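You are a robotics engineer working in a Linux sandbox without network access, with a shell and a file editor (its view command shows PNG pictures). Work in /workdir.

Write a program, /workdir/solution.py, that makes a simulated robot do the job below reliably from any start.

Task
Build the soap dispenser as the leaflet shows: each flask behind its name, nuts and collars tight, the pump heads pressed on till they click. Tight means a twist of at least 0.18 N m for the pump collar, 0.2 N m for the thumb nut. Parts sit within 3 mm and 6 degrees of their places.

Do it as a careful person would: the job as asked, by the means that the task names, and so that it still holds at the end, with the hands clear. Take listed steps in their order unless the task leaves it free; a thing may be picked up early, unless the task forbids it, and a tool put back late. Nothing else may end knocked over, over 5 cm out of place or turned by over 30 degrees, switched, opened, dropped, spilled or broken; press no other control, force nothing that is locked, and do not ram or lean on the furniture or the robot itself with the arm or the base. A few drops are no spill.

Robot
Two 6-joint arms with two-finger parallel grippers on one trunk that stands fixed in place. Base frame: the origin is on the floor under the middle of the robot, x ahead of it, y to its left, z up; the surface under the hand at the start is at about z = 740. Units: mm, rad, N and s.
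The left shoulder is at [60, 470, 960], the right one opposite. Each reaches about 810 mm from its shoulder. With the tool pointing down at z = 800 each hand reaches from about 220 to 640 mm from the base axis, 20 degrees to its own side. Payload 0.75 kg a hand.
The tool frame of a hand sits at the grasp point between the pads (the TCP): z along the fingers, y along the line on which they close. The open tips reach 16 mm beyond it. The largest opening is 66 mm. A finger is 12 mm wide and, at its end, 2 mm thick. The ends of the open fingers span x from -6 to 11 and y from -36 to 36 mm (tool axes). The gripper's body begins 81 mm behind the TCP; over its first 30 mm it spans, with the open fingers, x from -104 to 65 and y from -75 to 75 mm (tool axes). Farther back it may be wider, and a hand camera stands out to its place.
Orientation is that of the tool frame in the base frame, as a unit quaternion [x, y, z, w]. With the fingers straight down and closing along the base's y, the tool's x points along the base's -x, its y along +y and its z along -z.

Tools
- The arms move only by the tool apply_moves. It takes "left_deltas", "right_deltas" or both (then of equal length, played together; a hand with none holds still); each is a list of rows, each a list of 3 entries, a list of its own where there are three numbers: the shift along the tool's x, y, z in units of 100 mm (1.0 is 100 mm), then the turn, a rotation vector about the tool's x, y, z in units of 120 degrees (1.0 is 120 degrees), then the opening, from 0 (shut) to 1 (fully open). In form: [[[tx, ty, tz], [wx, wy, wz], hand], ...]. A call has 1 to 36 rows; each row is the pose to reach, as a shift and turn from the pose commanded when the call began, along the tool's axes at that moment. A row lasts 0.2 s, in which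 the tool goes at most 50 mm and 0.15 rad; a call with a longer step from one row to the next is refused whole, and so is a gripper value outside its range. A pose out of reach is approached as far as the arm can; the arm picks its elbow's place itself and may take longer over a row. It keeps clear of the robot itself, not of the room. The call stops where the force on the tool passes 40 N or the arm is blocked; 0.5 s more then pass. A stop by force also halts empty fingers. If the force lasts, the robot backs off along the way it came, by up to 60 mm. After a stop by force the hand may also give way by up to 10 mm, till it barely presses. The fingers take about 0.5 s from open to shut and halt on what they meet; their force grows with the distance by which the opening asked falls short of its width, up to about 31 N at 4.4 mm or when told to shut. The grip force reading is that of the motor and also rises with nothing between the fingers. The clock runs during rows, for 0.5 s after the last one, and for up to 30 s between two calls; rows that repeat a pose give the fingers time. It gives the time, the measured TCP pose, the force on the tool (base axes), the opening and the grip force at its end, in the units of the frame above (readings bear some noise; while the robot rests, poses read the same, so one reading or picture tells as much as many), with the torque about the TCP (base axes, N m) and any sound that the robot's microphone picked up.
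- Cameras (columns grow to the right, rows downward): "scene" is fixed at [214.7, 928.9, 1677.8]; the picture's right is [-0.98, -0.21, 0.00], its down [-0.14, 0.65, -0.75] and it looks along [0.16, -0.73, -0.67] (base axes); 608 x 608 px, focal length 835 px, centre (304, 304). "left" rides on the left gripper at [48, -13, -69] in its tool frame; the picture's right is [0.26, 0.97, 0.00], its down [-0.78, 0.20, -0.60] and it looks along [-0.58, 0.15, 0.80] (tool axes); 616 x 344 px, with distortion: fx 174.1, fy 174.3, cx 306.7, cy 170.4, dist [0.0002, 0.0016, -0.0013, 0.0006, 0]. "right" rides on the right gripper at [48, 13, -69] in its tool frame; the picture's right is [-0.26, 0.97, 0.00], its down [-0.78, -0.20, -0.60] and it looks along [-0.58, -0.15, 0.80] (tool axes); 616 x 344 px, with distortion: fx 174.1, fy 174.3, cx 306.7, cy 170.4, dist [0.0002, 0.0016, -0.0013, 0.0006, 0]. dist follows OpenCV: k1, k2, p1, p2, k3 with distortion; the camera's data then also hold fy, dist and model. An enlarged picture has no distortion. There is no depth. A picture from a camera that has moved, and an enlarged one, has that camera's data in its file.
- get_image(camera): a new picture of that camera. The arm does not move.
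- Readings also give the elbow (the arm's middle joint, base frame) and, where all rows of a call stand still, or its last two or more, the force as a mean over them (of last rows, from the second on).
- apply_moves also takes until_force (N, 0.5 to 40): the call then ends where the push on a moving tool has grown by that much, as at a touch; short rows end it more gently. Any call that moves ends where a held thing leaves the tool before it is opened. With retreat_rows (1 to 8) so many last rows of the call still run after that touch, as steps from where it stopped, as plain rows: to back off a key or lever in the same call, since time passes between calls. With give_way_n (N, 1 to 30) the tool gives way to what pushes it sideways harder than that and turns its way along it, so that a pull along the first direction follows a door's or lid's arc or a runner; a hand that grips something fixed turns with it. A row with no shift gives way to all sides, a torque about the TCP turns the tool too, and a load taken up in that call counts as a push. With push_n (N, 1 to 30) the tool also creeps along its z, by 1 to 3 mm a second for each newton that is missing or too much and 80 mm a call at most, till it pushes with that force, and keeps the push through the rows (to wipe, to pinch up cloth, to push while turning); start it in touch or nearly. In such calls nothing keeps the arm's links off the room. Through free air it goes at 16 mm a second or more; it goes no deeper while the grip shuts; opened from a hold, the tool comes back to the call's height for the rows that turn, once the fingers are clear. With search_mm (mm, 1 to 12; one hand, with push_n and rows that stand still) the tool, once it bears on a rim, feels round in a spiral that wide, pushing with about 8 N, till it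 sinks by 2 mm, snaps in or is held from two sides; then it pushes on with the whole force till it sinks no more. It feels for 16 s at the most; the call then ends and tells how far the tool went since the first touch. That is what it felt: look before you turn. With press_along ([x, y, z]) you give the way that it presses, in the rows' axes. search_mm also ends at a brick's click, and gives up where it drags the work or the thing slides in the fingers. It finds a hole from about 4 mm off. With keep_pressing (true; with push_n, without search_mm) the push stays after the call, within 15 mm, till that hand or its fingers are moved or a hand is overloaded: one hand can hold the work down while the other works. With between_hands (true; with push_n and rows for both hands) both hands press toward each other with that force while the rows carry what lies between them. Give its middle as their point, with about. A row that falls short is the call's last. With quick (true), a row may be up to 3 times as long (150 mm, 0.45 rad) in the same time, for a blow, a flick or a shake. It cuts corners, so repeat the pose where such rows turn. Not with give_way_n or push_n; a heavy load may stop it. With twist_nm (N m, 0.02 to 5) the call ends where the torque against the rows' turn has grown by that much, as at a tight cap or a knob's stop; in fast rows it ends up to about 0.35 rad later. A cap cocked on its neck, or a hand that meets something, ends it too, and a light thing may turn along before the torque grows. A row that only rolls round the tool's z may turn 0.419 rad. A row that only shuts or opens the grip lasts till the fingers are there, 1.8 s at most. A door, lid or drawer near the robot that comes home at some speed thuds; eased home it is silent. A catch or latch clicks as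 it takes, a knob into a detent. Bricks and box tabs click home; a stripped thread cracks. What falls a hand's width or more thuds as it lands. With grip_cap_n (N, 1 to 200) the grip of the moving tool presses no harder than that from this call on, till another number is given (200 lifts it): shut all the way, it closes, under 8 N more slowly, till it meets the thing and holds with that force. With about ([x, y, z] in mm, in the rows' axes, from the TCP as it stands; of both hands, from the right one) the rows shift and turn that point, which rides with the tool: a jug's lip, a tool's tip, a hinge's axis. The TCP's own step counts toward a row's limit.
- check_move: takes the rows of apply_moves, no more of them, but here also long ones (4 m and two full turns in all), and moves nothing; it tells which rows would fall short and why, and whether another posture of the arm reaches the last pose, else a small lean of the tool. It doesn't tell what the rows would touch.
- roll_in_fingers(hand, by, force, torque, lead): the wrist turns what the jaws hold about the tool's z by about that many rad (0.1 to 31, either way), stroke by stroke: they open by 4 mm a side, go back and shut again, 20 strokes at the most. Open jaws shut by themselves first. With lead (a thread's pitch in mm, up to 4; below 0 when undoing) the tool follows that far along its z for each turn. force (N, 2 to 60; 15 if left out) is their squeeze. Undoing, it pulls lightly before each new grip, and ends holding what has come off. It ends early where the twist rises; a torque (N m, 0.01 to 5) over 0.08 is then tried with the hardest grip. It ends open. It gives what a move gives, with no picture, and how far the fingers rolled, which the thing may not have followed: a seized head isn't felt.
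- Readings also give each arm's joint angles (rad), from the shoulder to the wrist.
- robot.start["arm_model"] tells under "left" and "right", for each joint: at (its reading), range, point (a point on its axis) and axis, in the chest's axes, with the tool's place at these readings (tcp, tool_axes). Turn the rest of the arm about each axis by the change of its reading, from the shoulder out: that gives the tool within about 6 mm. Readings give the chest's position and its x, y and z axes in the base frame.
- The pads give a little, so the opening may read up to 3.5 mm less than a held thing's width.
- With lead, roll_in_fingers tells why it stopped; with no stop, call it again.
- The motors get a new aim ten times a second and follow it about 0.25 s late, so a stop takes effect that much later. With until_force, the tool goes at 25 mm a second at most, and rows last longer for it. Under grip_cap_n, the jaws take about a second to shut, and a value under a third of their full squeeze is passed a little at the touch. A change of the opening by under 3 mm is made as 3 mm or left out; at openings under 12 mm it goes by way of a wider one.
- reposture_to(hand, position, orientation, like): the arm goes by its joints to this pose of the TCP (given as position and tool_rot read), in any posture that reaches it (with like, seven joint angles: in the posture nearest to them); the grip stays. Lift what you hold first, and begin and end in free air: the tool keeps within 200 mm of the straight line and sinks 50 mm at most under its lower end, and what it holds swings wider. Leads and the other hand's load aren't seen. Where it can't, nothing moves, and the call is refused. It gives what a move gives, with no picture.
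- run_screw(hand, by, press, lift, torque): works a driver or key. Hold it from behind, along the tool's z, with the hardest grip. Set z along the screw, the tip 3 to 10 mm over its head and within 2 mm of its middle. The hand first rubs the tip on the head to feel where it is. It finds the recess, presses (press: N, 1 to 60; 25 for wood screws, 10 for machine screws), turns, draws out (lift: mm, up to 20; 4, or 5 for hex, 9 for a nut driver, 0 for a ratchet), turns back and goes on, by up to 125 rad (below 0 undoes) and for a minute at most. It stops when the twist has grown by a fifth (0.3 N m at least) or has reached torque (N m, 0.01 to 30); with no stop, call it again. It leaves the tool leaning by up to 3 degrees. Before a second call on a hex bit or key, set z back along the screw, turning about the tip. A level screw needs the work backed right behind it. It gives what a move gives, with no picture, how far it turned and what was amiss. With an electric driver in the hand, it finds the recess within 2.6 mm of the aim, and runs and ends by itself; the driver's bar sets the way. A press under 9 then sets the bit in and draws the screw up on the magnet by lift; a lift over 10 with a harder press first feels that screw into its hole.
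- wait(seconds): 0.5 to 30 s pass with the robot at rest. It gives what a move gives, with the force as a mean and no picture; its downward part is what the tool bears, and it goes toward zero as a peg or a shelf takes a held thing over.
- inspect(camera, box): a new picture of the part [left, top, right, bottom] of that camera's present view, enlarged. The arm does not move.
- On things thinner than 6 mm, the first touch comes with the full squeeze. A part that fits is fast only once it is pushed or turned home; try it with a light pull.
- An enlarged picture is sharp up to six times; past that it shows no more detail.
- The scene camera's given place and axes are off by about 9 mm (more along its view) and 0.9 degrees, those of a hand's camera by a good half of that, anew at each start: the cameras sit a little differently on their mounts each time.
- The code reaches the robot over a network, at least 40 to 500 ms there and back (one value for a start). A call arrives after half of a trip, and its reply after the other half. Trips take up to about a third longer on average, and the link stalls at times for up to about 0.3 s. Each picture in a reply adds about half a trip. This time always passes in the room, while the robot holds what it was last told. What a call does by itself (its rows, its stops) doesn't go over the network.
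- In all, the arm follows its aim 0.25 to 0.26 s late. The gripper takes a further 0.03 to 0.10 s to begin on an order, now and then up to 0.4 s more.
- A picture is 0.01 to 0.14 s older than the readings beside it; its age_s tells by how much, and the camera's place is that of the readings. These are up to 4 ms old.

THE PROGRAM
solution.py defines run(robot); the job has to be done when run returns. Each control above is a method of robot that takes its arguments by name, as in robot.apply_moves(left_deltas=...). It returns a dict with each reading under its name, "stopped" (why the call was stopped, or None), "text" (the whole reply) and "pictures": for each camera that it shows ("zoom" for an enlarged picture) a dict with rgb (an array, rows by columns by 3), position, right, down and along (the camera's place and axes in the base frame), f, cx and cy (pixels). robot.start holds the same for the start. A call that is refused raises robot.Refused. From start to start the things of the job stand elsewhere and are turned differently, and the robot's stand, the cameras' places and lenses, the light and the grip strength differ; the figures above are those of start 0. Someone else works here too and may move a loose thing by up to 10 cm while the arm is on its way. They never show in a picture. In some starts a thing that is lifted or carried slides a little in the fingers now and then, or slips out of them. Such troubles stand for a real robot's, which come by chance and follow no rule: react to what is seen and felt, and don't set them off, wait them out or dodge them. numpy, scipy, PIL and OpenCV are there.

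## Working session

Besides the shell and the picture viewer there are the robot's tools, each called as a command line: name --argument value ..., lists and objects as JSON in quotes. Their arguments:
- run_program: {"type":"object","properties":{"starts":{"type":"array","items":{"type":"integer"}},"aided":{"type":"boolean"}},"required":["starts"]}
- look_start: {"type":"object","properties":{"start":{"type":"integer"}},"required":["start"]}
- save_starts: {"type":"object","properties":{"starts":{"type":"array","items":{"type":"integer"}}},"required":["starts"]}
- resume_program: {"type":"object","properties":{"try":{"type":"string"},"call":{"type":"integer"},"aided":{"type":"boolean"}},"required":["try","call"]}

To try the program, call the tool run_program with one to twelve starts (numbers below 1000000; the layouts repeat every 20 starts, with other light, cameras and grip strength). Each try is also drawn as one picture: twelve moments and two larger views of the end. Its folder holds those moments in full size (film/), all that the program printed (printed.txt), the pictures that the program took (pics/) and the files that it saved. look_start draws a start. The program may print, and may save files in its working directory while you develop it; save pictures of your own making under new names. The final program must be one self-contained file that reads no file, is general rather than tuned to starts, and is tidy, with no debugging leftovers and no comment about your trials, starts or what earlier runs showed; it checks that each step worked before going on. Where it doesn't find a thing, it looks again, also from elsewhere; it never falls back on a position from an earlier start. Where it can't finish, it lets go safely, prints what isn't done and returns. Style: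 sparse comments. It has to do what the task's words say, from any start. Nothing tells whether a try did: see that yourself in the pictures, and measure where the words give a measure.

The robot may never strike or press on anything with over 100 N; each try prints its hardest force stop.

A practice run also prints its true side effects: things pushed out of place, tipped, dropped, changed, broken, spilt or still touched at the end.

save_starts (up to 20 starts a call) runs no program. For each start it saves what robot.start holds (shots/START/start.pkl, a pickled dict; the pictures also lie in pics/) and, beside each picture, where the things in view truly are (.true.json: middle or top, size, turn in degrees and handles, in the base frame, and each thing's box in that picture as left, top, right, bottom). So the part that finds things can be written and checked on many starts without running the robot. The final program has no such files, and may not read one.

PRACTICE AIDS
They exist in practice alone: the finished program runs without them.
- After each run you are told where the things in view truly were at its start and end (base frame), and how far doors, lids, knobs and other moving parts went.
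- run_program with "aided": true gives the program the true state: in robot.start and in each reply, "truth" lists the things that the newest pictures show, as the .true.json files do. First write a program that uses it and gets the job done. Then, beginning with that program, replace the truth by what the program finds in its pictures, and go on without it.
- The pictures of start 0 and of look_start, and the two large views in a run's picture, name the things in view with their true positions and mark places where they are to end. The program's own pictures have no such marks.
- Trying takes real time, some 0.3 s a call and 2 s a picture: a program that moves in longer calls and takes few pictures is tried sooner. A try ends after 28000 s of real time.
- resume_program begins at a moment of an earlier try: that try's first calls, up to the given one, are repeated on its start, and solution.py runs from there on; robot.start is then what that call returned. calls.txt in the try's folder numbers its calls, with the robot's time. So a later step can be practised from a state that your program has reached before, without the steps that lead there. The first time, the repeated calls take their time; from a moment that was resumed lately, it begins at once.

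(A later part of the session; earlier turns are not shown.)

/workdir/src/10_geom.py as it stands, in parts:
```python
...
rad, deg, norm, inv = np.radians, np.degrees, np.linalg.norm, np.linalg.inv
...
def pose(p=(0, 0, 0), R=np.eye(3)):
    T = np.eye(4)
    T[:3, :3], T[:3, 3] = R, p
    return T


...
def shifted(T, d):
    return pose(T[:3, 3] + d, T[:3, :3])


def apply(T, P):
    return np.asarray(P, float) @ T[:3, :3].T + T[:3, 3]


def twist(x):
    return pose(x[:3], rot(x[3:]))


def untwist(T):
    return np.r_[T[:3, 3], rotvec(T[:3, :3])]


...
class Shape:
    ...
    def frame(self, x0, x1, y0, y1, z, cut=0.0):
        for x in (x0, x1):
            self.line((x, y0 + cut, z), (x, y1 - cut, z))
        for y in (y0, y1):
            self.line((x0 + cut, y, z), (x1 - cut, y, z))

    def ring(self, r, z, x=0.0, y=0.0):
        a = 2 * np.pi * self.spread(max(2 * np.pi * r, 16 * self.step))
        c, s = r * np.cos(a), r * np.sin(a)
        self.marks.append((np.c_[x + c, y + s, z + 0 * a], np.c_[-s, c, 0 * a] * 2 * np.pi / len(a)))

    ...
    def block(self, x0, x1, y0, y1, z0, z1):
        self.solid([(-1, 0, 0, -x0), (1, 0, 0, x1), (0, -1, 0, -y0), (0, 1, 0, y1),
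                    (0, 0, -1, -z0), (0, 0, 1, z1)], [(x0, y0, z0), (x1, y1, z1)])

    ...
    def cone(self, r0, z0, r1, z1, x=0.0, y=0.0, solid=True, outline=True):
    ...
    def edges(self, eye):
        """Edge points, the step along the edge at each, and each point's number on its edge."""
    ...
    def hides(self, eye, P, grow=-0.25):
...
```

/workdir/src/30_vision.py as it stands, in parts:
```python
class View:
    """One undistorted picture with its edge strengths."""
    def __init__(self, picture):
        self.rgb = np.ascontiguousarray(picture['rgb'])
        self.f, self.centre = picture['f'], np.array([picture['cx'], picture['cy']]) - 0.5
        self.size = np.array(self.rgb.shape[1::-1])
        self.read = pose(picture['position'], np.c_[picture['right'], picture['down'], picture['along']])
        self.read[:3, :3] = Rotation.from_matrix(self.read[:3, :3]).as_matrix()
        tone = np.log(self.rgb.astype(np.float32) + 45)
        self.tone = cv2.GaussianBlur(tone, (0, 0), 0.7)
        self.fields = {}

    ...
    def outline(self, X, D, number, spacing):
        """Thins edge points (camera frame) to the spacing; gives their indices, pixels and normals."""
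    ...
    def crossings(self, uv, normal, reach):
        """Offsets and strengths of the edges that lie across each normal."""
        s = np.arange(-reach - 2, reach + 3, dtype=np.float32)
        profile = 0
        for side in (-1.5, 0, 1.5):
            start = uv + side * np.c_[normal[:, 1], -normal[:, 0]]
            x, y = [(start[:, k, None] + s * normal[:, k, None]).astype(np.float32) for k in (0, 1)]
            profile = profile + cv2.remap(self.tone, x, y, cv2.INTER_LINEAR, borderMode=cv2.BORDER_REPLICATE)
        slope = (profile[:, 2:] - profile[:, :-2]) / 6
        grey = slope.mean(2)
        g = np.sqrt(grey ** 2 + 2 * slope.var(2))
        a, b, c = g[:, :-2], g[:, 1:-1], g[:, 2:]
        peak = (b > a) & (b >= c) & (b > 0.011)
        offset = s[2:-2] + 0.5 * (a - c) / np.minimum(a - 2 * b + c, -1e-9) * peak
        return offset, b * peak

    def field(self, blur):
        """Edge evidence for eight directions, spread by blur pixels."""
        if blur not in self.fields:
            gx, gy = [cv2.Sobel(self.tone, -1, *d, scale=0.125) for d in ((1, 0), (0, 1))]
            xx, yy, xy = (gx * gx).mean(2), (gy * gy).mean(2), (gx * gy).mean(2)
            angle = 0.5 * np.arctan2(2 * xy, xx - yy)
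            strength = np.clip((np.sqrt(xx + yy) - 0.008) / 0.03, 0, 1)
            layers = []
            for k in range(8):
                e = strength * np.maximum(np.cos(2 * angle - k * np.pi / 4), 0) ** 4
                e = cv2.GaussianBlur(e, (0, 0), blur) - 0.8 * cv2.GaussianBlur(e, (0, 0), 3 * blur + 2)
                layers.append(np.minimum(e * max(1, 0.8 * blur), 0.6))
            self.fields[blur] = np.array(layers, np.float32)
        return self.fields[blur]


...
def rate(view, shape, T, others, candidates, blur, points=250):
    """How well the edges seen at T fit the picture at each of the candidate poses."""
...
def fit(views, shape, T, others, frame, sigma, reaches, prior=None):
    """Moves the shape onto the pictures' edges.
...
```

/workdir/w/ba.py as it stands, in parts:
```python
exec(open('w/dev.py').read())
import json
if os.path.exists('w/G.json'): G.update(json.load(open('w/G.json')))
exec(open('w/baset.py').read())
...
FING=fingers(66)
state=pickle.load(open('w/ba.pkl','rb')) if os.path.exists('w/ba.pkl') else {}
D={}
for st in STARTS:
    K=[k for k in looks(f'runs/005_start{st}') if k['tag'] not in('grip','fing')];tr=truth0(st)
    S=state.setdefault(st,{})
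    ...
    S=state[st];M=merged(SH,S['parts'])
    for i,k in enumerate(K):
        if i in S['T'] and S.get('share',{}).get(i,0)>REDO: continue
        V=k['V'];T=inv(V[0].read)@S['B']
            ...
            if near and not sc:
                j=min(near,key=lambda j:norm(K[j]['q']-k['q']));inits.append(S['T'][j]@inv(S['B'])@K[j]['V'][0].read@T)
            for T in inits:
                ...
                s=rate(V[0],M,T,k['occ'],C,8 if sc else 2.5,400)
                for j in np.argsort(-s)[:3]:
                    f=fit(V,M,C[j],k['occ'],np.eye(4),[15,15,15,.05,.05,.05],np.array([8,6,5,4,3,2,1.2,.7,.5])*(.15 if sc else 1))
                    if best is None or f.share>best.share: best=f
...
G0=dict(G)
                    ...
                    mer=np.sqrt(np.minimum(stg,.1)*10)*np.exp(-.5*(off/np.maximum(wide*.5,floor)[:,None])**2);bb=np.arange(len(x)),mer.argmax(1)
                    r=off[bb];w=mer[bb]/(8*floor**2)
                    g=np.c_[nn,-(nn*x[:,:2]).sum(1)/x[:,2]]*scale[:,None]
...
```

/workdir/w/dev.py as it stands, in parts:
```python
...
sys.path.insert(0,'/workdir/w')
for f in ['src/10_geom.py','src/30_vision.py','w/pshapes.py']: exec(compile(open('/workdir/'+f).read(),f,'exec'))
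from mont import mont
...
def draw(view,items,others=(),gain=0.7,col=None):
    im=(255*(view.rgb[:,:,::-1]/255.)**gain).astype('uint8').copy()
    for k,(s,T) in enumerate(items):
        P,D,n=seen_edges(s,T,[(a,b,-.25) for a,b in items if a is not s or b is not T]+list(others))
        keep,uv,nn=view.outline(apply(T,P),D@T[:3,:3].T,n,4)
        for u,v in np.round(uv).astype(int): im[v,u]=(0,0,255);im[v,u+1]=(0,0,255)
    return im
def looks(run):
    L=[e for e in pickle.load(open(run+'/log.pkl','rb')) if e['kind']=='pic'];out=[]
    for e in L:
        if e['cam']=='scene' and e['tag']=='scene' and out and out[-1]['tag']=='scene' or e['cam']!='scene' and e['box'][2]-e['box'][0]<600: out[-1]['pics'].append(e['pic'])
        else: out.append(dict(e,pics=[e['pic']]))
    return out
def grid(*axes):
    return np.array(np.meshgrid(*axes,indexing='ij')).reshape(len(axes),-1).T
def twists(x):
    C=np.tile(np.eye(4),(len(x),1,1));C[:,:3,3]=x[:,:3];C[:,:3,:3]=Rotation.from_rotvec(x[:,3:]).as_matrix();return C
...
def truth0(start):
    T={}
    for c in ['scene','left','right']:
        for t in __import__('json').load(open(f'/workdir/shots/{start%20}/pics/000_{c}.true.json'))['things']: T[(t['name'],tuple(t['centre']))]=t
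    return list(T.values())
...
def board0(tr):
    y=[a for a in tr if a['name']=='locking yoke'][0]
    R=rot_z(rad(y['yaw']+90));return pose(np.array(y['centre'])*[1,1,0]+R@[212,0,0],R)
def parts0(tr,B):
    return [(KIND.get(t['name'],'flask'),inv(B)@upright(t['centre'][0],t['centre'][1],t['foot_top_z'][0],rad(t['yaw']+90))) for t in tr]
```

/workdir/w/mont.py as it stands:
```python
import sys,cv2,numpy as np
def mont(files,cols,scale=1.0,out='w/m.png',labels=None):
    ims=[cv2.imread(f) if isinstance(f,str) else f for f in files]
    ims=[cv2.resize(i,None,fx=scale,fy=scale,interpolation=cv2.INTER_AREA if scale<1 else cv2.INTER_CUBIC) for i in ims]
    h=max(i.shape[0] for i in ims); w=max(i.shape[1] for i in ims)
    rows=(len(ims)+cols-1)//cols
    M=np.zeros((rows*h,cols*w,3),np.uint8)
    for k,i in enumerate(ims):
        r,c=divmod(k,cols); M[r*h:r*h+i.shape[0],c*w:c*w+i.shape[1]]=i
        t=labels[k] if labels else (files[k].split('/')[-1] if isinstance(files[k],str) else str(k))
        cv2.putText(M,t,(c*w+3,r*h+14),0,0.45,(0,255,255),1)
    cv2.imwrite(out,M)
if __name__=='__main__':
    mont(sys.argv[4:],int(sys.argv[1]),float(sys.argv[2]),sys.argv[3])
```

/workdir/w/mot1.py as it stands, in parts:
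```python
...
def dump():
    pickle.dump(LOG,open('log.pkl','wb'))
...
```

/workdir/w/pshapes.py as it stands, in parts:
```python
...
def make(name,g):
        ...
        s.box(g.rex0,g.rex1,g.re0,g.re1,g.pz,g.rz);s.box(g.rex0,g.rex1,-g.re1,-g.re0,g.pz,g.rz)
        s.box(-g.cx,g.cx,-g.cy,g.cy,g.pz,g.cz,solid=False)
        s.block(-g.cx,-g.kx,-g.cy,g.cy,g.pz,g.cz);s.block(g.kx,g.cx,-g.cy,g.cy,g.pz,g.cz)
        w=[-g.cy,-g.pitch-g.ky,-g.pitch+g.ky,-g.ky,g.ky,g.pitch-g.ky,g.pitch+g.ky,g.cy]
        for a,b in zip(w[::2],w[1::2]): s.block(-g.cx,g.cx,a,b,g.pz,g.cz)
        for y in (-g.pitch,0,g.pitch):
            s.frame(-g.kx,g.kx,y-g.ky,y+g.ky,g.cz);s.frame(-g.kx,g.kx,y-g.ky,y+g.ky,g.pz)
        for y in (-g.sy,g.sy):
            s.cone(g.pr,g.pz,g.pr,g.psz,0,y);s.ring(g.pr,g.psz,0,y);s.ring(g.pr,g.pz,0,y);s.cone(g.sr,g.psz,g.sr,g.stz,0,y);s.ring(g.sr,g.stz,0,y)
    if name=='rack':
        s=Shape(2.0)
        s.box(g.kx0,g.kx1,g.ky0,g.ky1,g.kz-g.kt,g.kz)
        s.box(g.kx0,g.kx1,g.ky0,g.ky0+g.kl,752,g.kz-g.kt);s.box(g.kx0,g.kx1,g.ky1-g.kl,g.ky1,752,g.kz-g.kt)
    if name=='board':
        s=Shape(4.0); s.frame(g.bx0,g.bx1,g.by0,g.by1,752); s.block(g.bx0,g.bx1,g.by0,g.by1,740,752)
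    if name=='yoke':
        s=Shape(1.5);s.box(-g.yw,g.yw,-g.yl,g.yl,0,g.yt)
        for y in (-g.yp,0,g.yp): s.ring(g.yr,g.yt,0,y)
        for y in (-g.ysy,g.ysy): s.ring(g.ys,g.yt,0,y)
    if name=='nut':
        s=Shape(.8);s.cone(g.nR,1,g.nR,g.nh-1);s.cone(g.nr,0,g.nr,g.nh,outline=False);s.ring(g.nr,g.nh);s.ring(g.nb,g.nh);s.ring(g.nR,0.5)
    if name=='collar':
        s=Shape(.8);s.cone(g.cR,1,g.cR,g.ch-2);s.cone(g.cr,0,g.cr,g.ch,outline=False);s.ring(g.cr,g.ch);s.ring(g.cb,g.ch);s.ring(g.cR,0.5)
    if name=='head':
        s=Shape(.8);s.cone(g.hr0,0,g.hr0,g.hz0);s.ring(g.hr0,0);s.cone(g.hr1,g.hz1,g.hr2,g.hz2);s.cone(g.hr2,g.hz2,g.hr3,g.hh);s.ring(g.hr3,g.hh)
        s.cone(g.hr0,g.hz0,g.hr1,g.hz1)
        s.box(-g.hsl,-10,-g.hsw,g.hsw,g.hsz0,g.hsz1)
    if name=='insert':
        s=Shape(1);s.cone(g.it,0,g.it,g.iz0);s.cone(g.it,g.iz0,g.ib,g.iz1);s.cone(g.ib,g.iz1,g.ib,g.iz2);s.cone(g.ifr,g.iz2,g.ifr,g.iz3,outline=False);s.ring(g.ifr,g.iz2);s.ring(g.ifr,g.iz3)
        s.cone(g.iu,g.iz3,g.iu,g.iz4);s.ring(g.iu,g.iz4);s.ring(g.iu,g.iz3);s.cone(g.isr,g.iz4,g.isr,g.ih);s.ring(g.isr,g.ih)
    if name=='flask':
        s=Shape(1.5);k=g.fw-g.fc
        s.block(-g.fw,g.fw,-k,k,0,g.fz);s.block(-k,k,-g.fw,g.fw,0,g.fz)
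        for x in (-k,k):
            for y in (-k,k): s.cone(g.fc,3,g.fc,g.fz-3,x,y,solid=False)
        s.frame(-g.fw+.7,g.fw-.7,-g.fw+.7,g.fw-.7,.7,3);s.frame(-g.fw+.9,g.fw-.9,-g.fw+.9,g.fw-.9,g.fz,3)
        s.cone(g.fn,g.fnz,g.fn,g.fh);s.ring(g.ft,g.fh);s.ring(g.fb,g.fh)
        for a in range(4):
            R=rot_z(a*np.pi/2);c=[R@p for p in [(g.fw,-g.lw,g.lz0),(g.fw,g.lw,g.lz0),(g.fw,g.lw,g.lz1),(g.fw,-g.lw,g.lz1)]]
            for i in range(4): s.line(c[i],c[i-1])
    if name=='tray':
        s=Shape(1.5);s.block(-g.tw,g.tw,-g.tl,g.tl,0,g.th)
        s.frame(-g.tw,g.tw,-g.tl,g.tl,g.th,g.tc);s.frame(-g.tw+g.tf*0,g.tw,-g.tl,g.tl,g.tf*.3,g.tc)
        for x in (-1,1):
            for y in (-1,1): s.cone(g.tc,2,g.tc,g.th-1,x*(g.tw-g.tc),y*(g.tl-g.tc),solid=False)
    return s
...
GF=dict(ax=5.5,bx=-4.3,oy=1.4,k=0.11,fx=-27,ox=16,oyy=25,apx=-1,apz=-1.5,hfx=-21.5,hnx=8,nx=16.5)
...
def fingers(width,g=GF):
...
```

View /workdir/w/m.png

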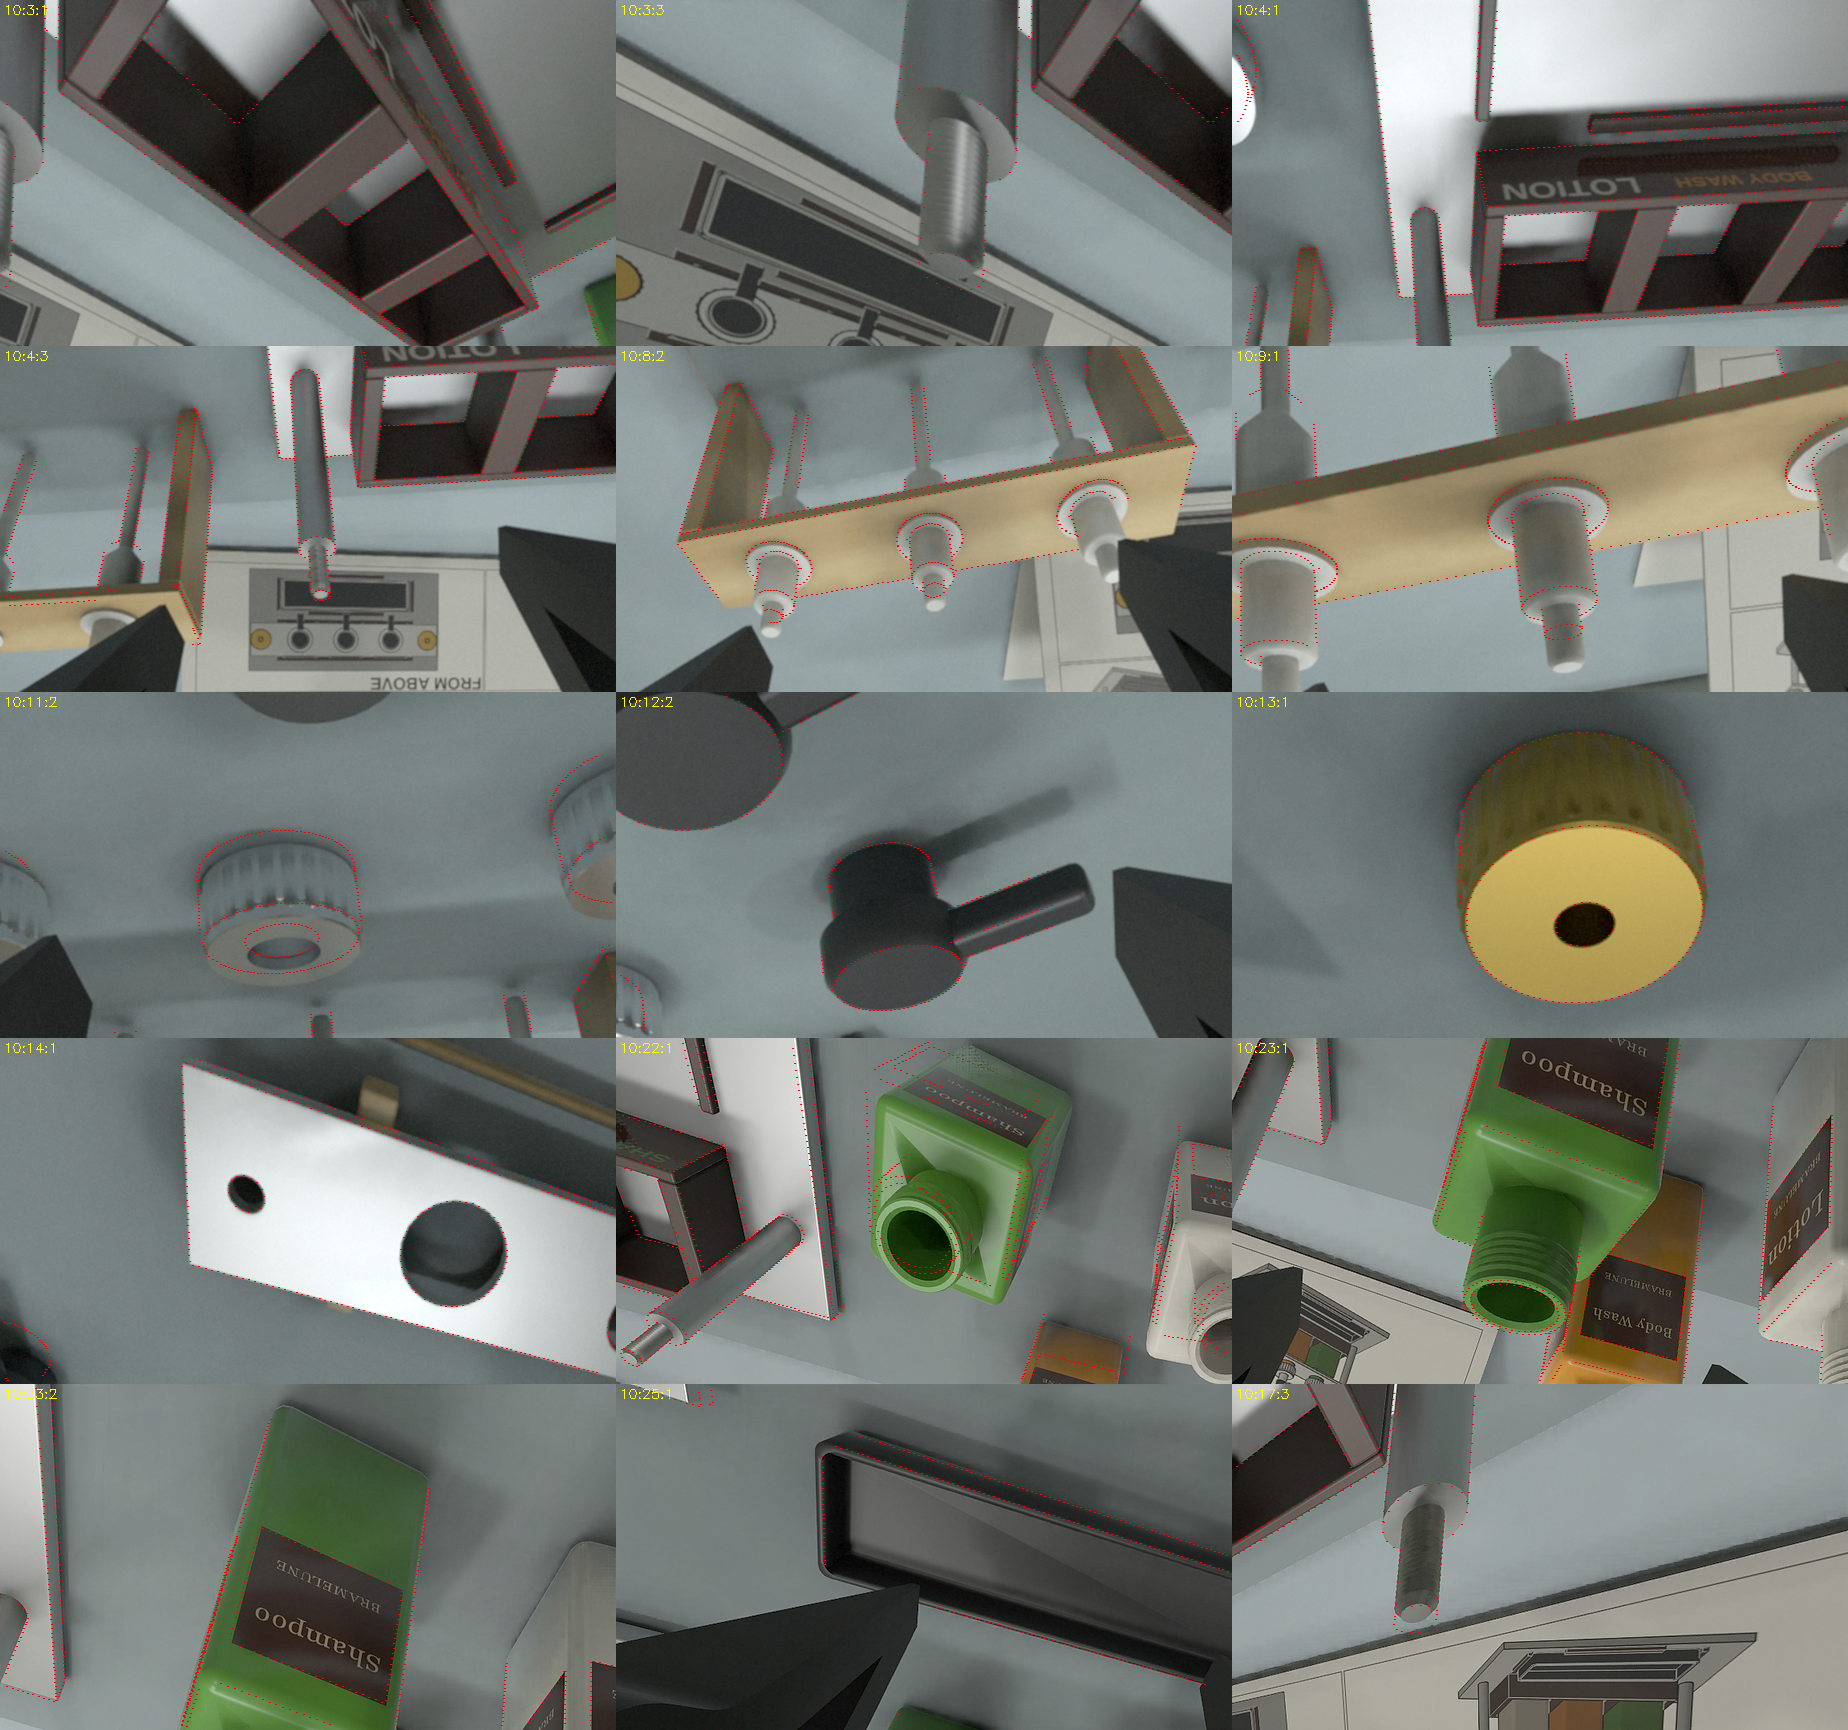

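```bash
cd /workdir; python3 - <<'E'
import json,pickle,numpy as np
s=open('w/pshapes.py').read()
s=s.replace("s.cone(g.sr,g.psz,g.sr,g.stz,0,y);s.ring(g.sr,g.stz,0,y)","s.cone(g.sr,g.psz,g.sr,g.stz-1.2,0,y);s.ring(g.sr2,g.stz,0,y)")
s=s.replace("G=dict(","G=dict(sr2=2,isr2=2.5,iu2=6,hsr=1,tth=17,tz=.6,")
s=s.replace("s.cone(g.iu,g.iz3,g.iu,g.iz4);s.ring(g.iu,g.iz4);s.ring(g.iu,g.iz3);s.cone(g.isr,g.iz4,g.isr,g.ih);s.ring(g.isr,g.ih)","s.cone(g.iu,g.iz3,g.iu,g.iz4-.7);s.ring(g.iu2,g.iz4);s.ring(g.iu,g.iz3);s.cone(g.isr,g.iz4,g.isr,g.ih-.7);s.ring(g.isr2,g.ih)")
s=s.replace("s.cone(g.hr0,0,g.hr0,g.hz0);s.ring(g.hr0,0);s.cone(g.hr1,g.hz1,g.hr2,g.hz2);s.cone(g.hr2,g.hz2,g.hr3,g.hh);s.ring(g.hr3,g.hh)","s.cone(g.hr0,0,g.hr0,g.hz1);s.ring(g.hr0,0);s.cone(g.hr1,g.hz1,g.hr1,g.hz2);s.cone(g.hr1,g.hz2,g.hr3,g.hh);s.ring(g.hr3,g.hh);s.ring(g.hr1,g.hz1)")
s=s.replace("        s.cone(g.hr0,g.hz0,g.hr1,g.hz1)\n","")
s=s.replace("s.frame(-g.tw,g.tw,-g.tl,g.tl,g.th,g.tc);s.frame(-g.tw+g.tf*0,g.tw,-g.tl,g.tl,g.tf*.3,g.tc)","s.frame(-g.tw,g.tw,-g.tl,g.tl,g.tth,g.tc);s.frame(-g.tw,g.tw,-g.tl,g.tl,g.tz,g.tc)").replace("s.block(-g.tw,g.tw,-g.tl,g.tl,0,g.th)","s.block(-g.tw,g.tw,-g.tl,g.tl,g.tz,g.tth)")
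open('w/pshapes.py','w').write(s)
G=json.load(open('w/G.json'))
G.update(ih=131,iz2=102,iz3=103.5,iz4=121,iu=6.5,isr=3,ib=7.3,it=2.5,iz0=62,iz1=68,fh=114,hh=22,nh=13,ch=16,yt=5,hz1=12,hz2=20,hr1=12.5,hr0=9,hr3=11,hsl=33.5,hsz0=14,hsz1=21,stz=871,ft=11.8,fb=9.5,kz=858,cr=15.5,cR=16,nR=12.9)
json.dump(G,open('w/G.json','w'))
S=pickle.load(open('w/ba.pkl','rb'))
exec(open('w/dev.py').read())
for st in S:
    tr=truth0(st);S[st]['parts']=parts0(tr,S[st]['B']);S[st]['f']={'left':0,'right':0,'scene':0}
    S[st]['parts']=[(n,shifted(T,[0,0,0])) for n,T in S[st]['parts']]
pickle.dump(S,open('w/ba.pkl','wb'))
s=open('w/ba.py').read()
s=s.replace("j=min(near,key=lambda j:norm(K[j]['q']-k['q']));inits.append(S['T'][j]@inv(S['B'])@K[j]['V'][0].read@T)","for j in sorted(near,key=lambda j:norm(K[j]['q']-k['q']))[:2]: inits.append(S['T'][j]@inv(S['B'])@K[j]['V'][0].read@T)")
s=s.replace("for j in np.argsort(-s)[:3]:","for j in np.argsort(-s)[:2]:").replace("np.array([8,6,5,4,3,2,1.2,.7,.5])","np.array([8,6,5,4,3,3,2,2,1.2,1.2,.7,.5])")
s=s.replace("for i,k in enumerate(K):\n            T=S['T'][i];ii","for i,k in enumerate(K):\n            T=S['T'][i];trust=1 if S['share'][i]>TRUST else .02;ii").replace("w=mer[bb]/(8*floor**2)","w=trust*mer[bb]/(8*floor**2)")
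open('w/ba.py','w').write(s)
E
cat > w/baset.py <<'E'
STARTS=(2,5,10);REDO=0.74;FSIG=0.0003;TRUST=.55
FIX=['bx0','bx1','by0','by1','fc','tc','ti','tf','hz0','hr2','fnz','ih','fh','hh','nh','ch','yt','th','hsr']
REACH=[2.5,2,2,1.5,1.5,1.2,1,1,.8,.6]
SHOW=[(10,3,3),(10,8,2),(10,9,1),(10,9,2),(10,11,2),(10,12,2),(10,12,1),(10,22,1),(10,23,1),(10,25,1),(10,11,1),(10,11,3)]
E
time python3 w/ba.py | tail -6
```

```text
0.8 {'base': 0.92, 'rack': 0.79, 'yoke': 0.87, 'nut': 0.85, 'collar': 0.77, 'head': 0.36, 'insert': 0.9, 'flask': 0.76, 'tray': 0.85}
0.6 {'base': 0.91, 'rack': 0.85, 'yoke': 0.87, 'nut': 0.86, 'collar': 0.77, 'head': 0.36, 'insert': 0.9, 'flask': 0.76, 'tray': 0.85}
sr2=2.01 isr2=2.67 iu2=6.52 tth=17.34 tz=1.46 px0=-89.48 px1=38.38 py=124.19 pz=764.05 rf0=-86.02 rf1=-81.30 rb0=-36.79 rb1=-32.22 rl=49.74 re0=86.30 re1=90.90 rex0=-79.93 rex1=-38.22 rz=768.19 cx=26.52 cy=89.85 cz=799.15 kx=22.99 ky=23.02 pitch=60.02 sy=110.24 pr=5.95 psz=854.07 sr=2.95 stz=872.08 kx0=17.08 kx1=52.64 ky0=-330.02 ky1=-160.53 kz=855.41 kt=4.40 kl=7.37 yl=122.79 yw=20.74 yr=13.26 ys=3.84 yp=60.02 ysy=109.98 nr=12.64 nR=13.12 nb=3.19 cr=15.90 cR=16.70 cb=7.44 hr0=9.40 hr1=12.40 hz1=12.72(0.1) hz2=19.94(0.4) hr3=11.03 hsw=3.01 hsl=34.06(0.1) hsz0=14.40 hsz1=20.87 it=2.85 iz0=63.44(0.1) iz1=70.51(0.1) ib=7.85 iz2=101.60 ifr=11.33 iz3=101.60 iu=6.92 iz4=119.54 isr=3.34 fw=21.77 fz=88.49 fn=11.99 fb=9.85 ft=11.46 lw=17.61 lz0=44.43 lz1=78.63 tl=84.76 tw=20.57
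2 {'left': -0.0002, 'right': -0.0001, 'scene': 0.0001} [0.89 0.94 0.89 0.92 0.94 0.92 0.92 0.91 0.95 0.93 0.53 0.75 0.68 0.79 0.78 0.88 0.77 0.84 0.88 0.85 0.85 0.79 0.76 0.71 0.76 0.77] [array([  34.95, -190.28]), array([  34.93, -245.39]), array([  34.88, -300.46]), array([-205.37,   -0.41])]
5 {'left': -0.0002, 'right': -0.0001, 'scene': -0.0001} [0.89 0.93 0.89 0.91 0.95 0.94 0.92 0.9  0.95 0.92 0.53 0.62 0.53 0.74 0.81 0.9  0.85 0.88 0.9  0.88 0.88 0.85 0.81 0.79 0.81 0.81] [array([  34.98, -190.26]), array([  34.95, -245.38]), array([  34.94, -300.46]), array([-205.4 ,    0.05])]
10 {'left': -0.0, 'right': -0.0003, 'scene': -0.0001} [0.76 0.92 0.86 0.86 0.92 0.89 0.88 0.83 0.88 0.91 0.5  0.6  0.52 0.73 0.75 0.93 0.92 0.89 0.93 0.87 0.91 0.85 0.83 0.87 0.87 0.85] [array([  34.91, -190.33]), array([  34.93, -245.39]), array([  34.91, -300.44]), array([-205.15,    0.55])]
real	2m13.404s
user	2m35.106s
sys	0m0.882s
```

View /workdir/w/m.png

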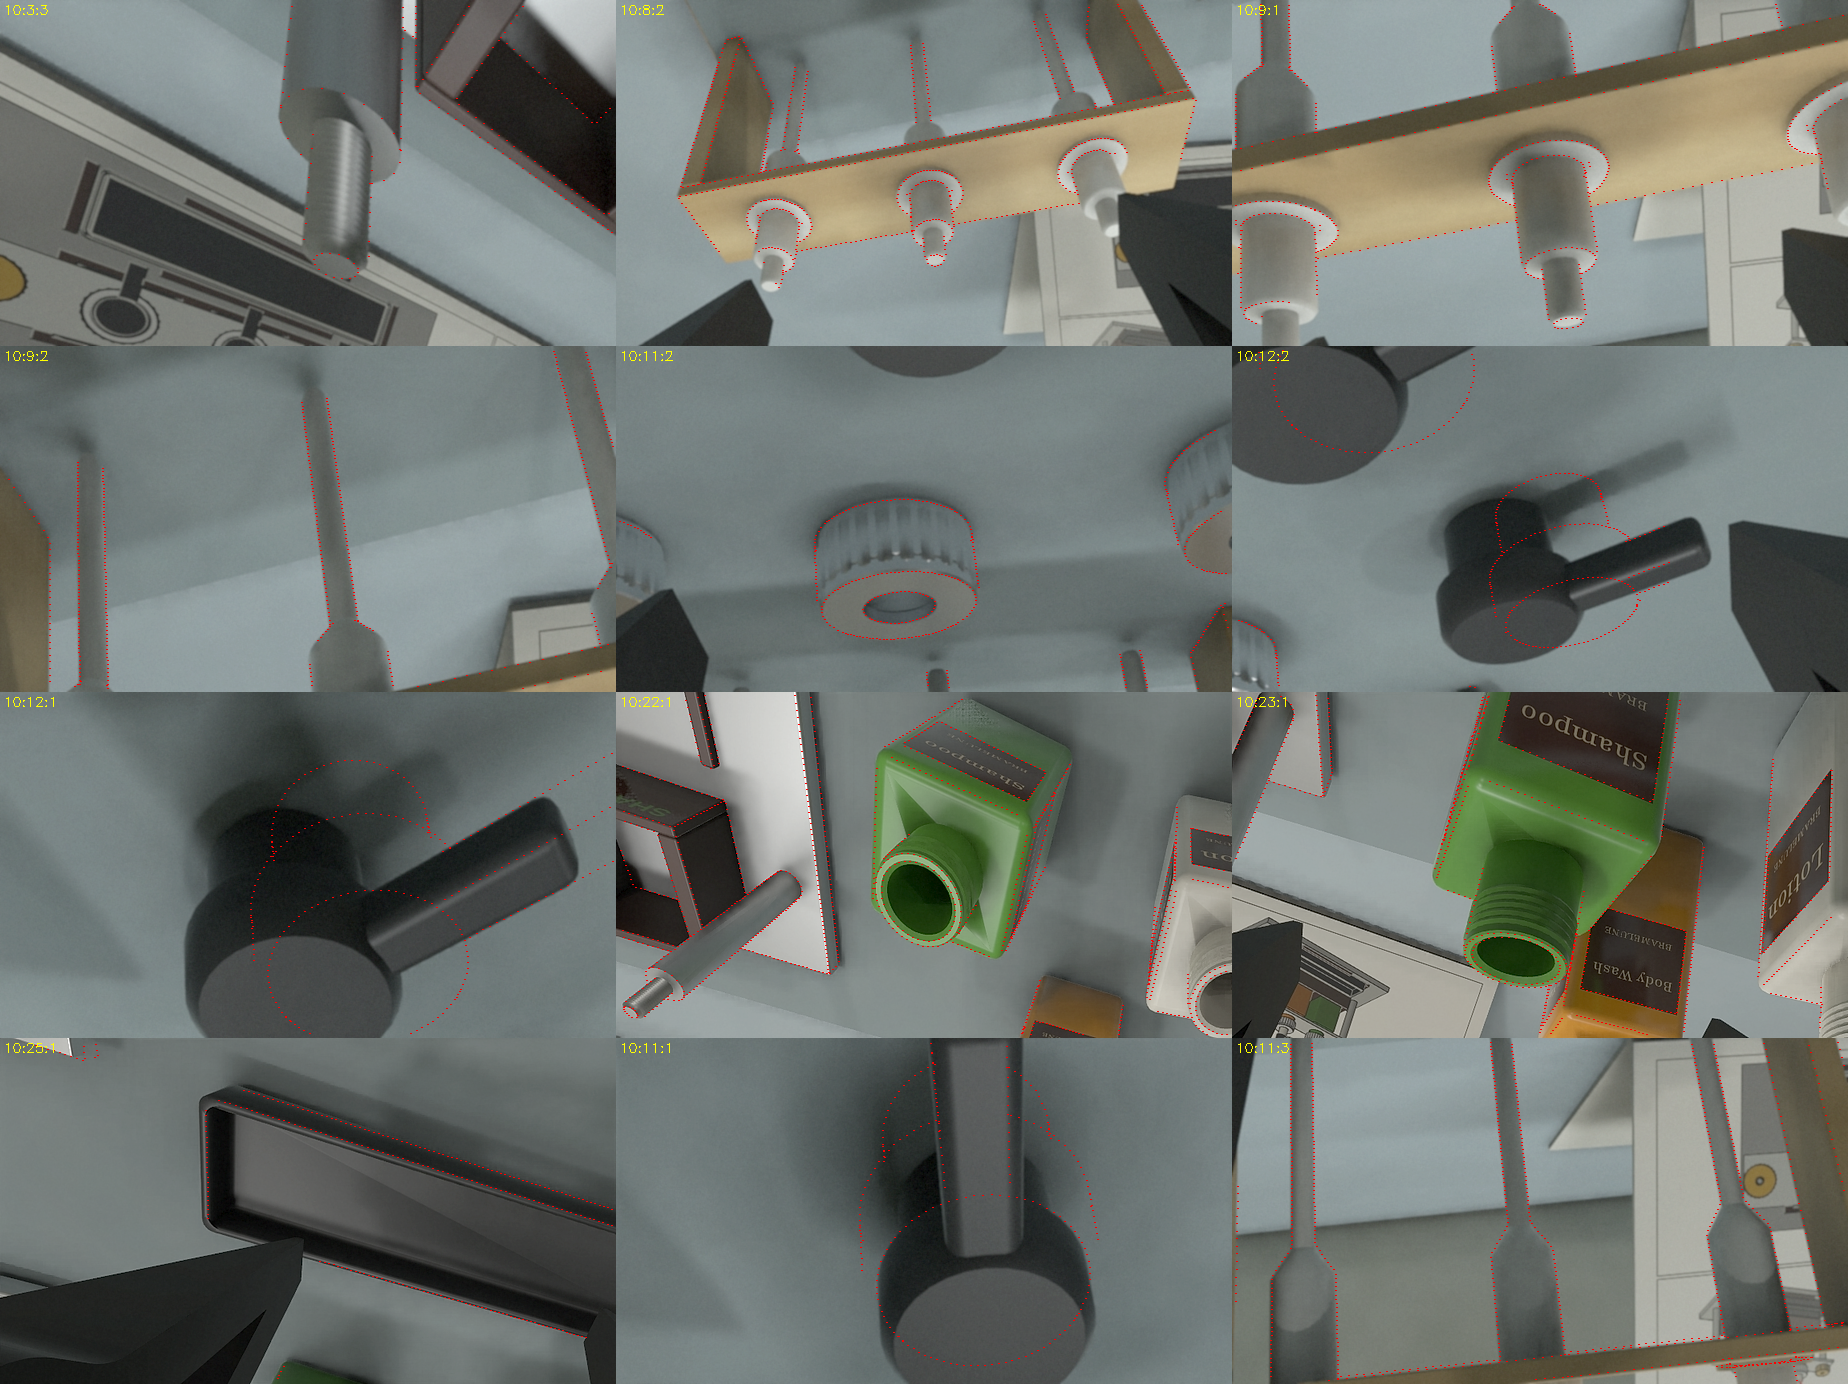

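```bash
cd /workdir; python3 - <<'E'
import json,pickle,numpy as np
s=open('src/30_vision.py').read()
s=s.replace("""        tone = np.log(self.rgb.astype(np.float32) + 45)
        self.tone = cv2.GaussianBlur(tone, (0, 0), 0.7)
""","""        self.tone = cv2.GaussianBlur(self.rgb.astype(np.float32) + 45, (0, 0), 0.7)
""")
s=s.replace("""        slope = (profile[:, 2:] - profile[:, :-2]) / 6
        grey = slope.mean(2)
        g = np.sqrt(grey ** 2 + 2 * slope.var(2))
        a, b, c = g[:, :-2], g[:, 1:-1], g[:, 2:]
        peak = (b > a) & (b >= c) & (b > 0.011)
        offset = s[2:-2] + 0.5 * (a - c) / np.minimum(a - 2 * b + c, -1e-9) * peak
        return offset, b * peak
""","""        slope = (profile[:, 2:] - profile[:, :-2]) / 2
        g = np.sqrt(slope.mean(2) ** 2 + 2 * slope.var(2))
        a, b, c = g[:, :-2], g[:, 1:-1], g[:, 2:]
        strength = b / profile[:, 2:-2].mean(2)
        peak = (b > a) & (b >= c) & (strength > 0.011)
        offset = s[2:-2] + 0.5 * (a - c) / np.minimum(a - 2 * b + c, -1e-9) * peak
        return offset, strength * peak
""")
s=s.replace("cv2.Sobel(self.tone, -1, *d, scale=0.125)","cv2.Sobel(np.log(self.tone), -1, *d, scale=0.125)")
open('src/30_vision.py','w').write(s)
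s=open('w/dev.py').read()
s=s.replace("rad(t['yaw']+90))) for t in tr]","rad(t['yaw']+90))@pose([10.6*(t['name']=='pump head'),0,0])) for t in tr]").replace("R@[212,0,0]","R@[205.3,0,0]")
open('w/dev.py','w').write(s)
G=json.load(open('w/G.json'));G.update(iz2=99.6,iz3=101.6,hz1=12,hz2=20,hr1=12.5,hr0=9,hr3=11,hsl=33.5,hsz0=14,hsz1=21,hsw=3.3);json.dump(G,open('w/G.json','w'))
S=pickle.load(open('w/ba.pkl','rb'))
exec(open('w/dev.py').read())
for st in S:
    P=parts0(truth0(st),S[st]['B'])
    S[st]['parts']=[b if a[0] in('head','flask') else a for a,b in zip(S[st]['parts'],P)]
pickle.dump(S,open('w/ba.pkl','wb'))
E
sed -i 's/^REACH.*/REACH=[2,1.5,1.2,1,1,.8,.6,.6]/; s/REDO=0.74/REDO=0.8/; s/^SHOW.*/SHOW=[(10,12,2),(10,12,1),(10,22,1),(10,22,2),(10,25,1),(10,10,1)]/' w/baset.py
cat > w/baf.py <<'E'
exec(open('w/dev.py').read())
import json
data=[]
for st in (2,5,10):
    K=[k for k in looks(f'runs/005_start{st}') if k['tag']=='fing']
    for side in ('right','left'):
        ks=[k for k in K if k['side']==side][:3]
        data.append(dict(st=st,side=side,V=[[View(p) for p in k['pics']] for k in ks],w=[k['width'] for k in ks]))
        data[-1]['M0']=inv(data[-1]['V'][0][0].read)@ks[0]['T']
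for d in data:
    V=d['V'][0];s=fingers(66);T=d['M0']
    C=T@twists(np.c_[grid(*[np.arange(-10,11,1.5)]*3),np.zeros((14**3,3))])
    T=C[rate(V[0],s,T,[],C,1.5).argmax()]
    d['T']=fit(V,s,T,[],np.eye(4),[5,5,5,.02,.02,.02],[4,3,2,1.5,1]).T
gk=[k for k in GF if k!='bx'];n=len(gk)+6*len(data);G0=dict(GF)
for reach in [3,3,3,2.5,2.5,2,2,2,1.5,1.5,1,1,1,.5,.5,.3,.3,.3]:
    H=np.zeros((n,n));b=np.zeros(n);fo=to=0
    for i,k in enumerate(gk): H[i,i]+=1/9;b[i]+=(G0[k]-GF[k])/9
    for di,d in enumerate(data):
        ii=len(gk)+6*di+np.arange(6);T=d['T'];w=1/np.array([3,3,3,.005,.005,.005])**2;H[ii,ii]+=w;b[ii]-=w*untwist(T@inv(d['M0']))
        for V,wd in zip(d['V'],d['w']):
            s=fingers(wd);e=inv(T)[:3,3];p,dd,num=s.edges(e);vis=~s.hides(e,p)
            dP=[(fingers(wd,dict(GF,**{k:GF[k]+1e-5})).edges(e)[0]-p)[vis]/1e-5@T[:3,:3].T for k in gk];X=apply(T,p[vis]);dd=dd[vis]@T[:3,:3].T
            for v in V:
                keep,uv,nn=v.outline(X,dd,num[vis],4);x=X[keep];scale=v.f/x[:,2];floor=np.hypot(.5,.05*scale)
                wide=np.maximum(reach*scale*.5,1.5);off,stg=v.crossings(uv,nn,int(wide.max()+1.5))
                mer=np.sqrt(np.minimum(stg,.1)*10)*np.exp(-.5*(off/np.maximum(wide*.5,floor)[:,None])**2);bb=np.arange(len(x)),mer.argmax(1);r=off[bb];w=mer[bb]/(8*floor**2)
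                g=np.c_[nn,-(nn*x[:,:2]).sum(1)/x[:,2]]*scale[:,None]
                J=np.hstack([(g*q[keep]).sum(1)[:,None] for q in dP]+[g,np.cross(x,g)]);jj=np.r_[np.arange(len(gk)),ii]
                H[np.ix_(jj,jj)]+=J.T@(J*w[:,None]);b[jj]+=J.T@(w*r);fo+=((w>0)&(abs(r)<2*floor)).sum();to+=len(r)
    x=np.linalg.solve(H,b)*1.3
    for i,k in enumerate(gk): GF[k]+=x[i]
    for di,d in enumerate(data): d['T']=twist(x[len(gk)+6*di:][:6])@d['T']
print(fo/to,{k:round(float(v),3) for k,v in GF.items()})
for d in data:
    u=[1,1,1,57.3,57.3,57.3];print(d['st'],d['side'],untwist(inv(d['T']))*u,untwist(inv(d['M0']))*u)
    for V,wd in zip(d['V'],d['w']):
        f=fit(V,fingers(wd),d['T'],[],np.eye(4),[5,5,5,.02,.02,.02],[2,1,.5,.3]);print('    %.2f'%f.share,untwist(inv(f.T)@d['T'])*u)
json.dump(GF,open('w/GF.json','w'));pickle.dump({(d['st'],d['side']):d['T'] for d in data},open('w/mount.pkl','wb'))
mont([draw(v,[(fingers(d['w'][j]),d['T'])],gain=.45) for d in data[4:] for j in (0,2) for v in d['V'][j]],3,1,'w/m2.png')
E
python3 w/baf.py & python3 w/ba.py | tail -5; wait; python3 - <<'E'
import cv2,numpy as np
cv2.imwrite('w/m.png',np.vstack([cv2.imread('w/m.png'),cv2.imread('w/m2.png')]))
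E
```

```text
0.9312256049960967 {'ax': 5.742, 'bx': -4.3, 'oy': 1.68, 'k': 0.1, 'fx': -28.602, 'ox': 16.242, 'oyy': 24.93, 'apx': -0.498, 'apz': -1.728, 'hfx': -18.58, 'hnx': 6.039, 'nx': 16.48}
2 right [ 43.11   7.54 -66.58 -25.42 -32.89 101.23] [ 47.33  12.32 -71.4  -25.67 -33.32 100.78]
    1.00 [-0.03  0.02  0.04  0.06 -0.05  0.06]
    1.00 [ 0.05  0.   -0.1  -0.01  0.02 -0.02]
    0.95 [ 0.02 -0.    0.03 -0.05  0.13 -0.13]
2 left [ 50.16  -8.86 -74.8  -30.68 -23.99  72.6 ] [ 49.05 -14.05 -68.59 -31.1  -23.92  72.45]
    0.99 [-0.02 -0.01  0.01 -0.05 -0.09 -0.05]
    0.96 [ 0.05 -0.   -0.1   0.02  0.01  0.04]
    0.94 [-0.07  0.03  0.25  0.05  0.14  0.15]
5 right [ 41.28  12.38 -64.7  -26.22 -32.68 100.68] [ 47.13  12.1  -71.31 -25.68 -33.28 100.85]
    0.99 [-0.03  0.03 -0.01  0.07 -0.06  0.06]
    0.99 [ 0.    0.   -0.01 -0.01  0.03 -0.02]
    0.97 [ 0.2   0.04 -0.37 -0.1   0.12 -0.22]
5 left [ 45.38 -11.21 -64.46 -31.43 -23.64  72.24] [ 48.97 -14.07 -68.72 -31.17 -23.85  72.42]
    0.99 [-0.03 -0.02 -0.01 -0.07 -0.07 -0.07]
    0.94 [-0.01 -0.01  0.01 -0.02  0.01 -0.01]
    0.94 [ 0.17 -0.02 -0.26  0.07  0.13  0.22]
10 right [ 49.42  10.86 -67.71 -25.18 -33.46 100.55] [ 47.52  12.24 -71.5  -25.64 -33.36 100.76]
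    0.97 [-0.02  0.01 -0.02  0.05 -0.09  0.05]
    0.86 [ 0.02  0.   -0.03  0.01  0.02 -0.01]
    0.88 [ 0.01 -0.01  0.08 -0.05  0.15 -0.16]
10 left [ 55.28 -12.6  -77.05 -31.03 -23.95  72.7 ] [ 49.21 -13.85 -68.51 -31.15 -23.88  72.48]
    1.00 [-0.04  0.    0.02 -0.05 -0.09 -0.05]
    0.99 [ 0.05 -0.   -0.09  0.01  0.02  0.05]
    0.92 [ 0.19 -0.03 -0.27  0.06  0.14  0.22]
0.6 {'base': 0.91, 'rack': 0.89, 'yoke': 0.88, 'nut': 0.89, 'collar': 0.79, 'head': 0.87, 'insert': 0.92, 'flask': 0.79, 'tray': 0.87}
sr2=2.00 isr2=2.66 iu2=6.50 tth=17.30 tz=1.14 px0=-89.37 px1=38.43 py=124.13 pz=764.05 rf0=-86.05 rf1=-81.27 rb0=-36.80 rb1=-32.21 rl=49.75 re0=86.27 re1=90.90 rex0=-79.96 rex1=-38.20 rz=768.31 cx=26.51 cy=89.91 cz=799.29 kx=23.04 ky=23.06 pitch=60.01 sy=110.21 pr=5.97 psz=854.13 sr=2.97 stz=872.12 kx0=17.18 kx1=52.68 ky0=-330.15 ky1=-160.47 kz=855.40 kt=4.62 kl=7.50 yl=122.76 yw=20.70 yr=13.30 ys=3.91 yp=60.01 ysy=109.98 nr=12.68 nR=13.17 nb=3.23 cr=15.86 cR=16.71 cb=7.46 hr0=9.30 hr1=12.44 hz1=12.91 hz2=19.84(0.2) hr3=11.04 hsw=3.16 hsl=33.35 hsz0=14.49 hsz1=20.63 it=2.87 iz0=63.40(0.1) iz1=70.62(0.1) ib=7.87 iz2=99.61 ifr=11.30 iz3=101.74 iu=6.95 iz4=119.63 isr=3.35 fw=21.82 fz=88.54 fn=12.01 fb=9.84 ft=11.45 lw=17.63 lz0=44.50 lz1=78.81 tl=84.70 tw=20.58
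2 {'left': -0.0002, 'right': -0.0, 'scene': -0.0} [0.9  0.94 0.93 0.93 0.93 0.92 0.92 0.92 0.94 0.96 0.82 0.9  0.84 0.88 0.85 0.89 0.79 0.88 0.87 0.89 0.87 0.83 0.79 0.77 0.81 0.81] [array([  34.92, -190.28]), array([  34.87, -245.38]), array([  34.83, -300.43]), array([-205.36,   -0.34])]
5 {'left': -0.0002, 'right': -0.0001, 'scene': -0.0001} [0.92 0.93 0.91 0.9  0.94 0.94 0.94 0.9  0.95 0.96 0.82 0.88 0.81 0.84 0.86 0.9  0.91 0.91 0.9  0.91 0.91 0.86 0.85 0.81 0.84 0.83] [array([  34.92, -190.27]), array([  34.87, -245.38]), array([  34.89, -300.45]), array([-205.37,    0.02])]
10 {'left': -0.0001, 'right': -0.0002, 'scene': -0.0001} [0.77 0.91 0.9  0.86 0.92 0.89 0.9  0.86 0.89 0.95 0.79 0.86 0.79 0.83 0.83 0.92 0.94 0.92 0.93 0.91 0.92 0.89 0.84 0.84 0.88 0.86] [array([  34.86, -190.31]), array([  34.89, -245.38]), array([  34.89, -300.44]), array([-205.12,    0.5 ])]
```

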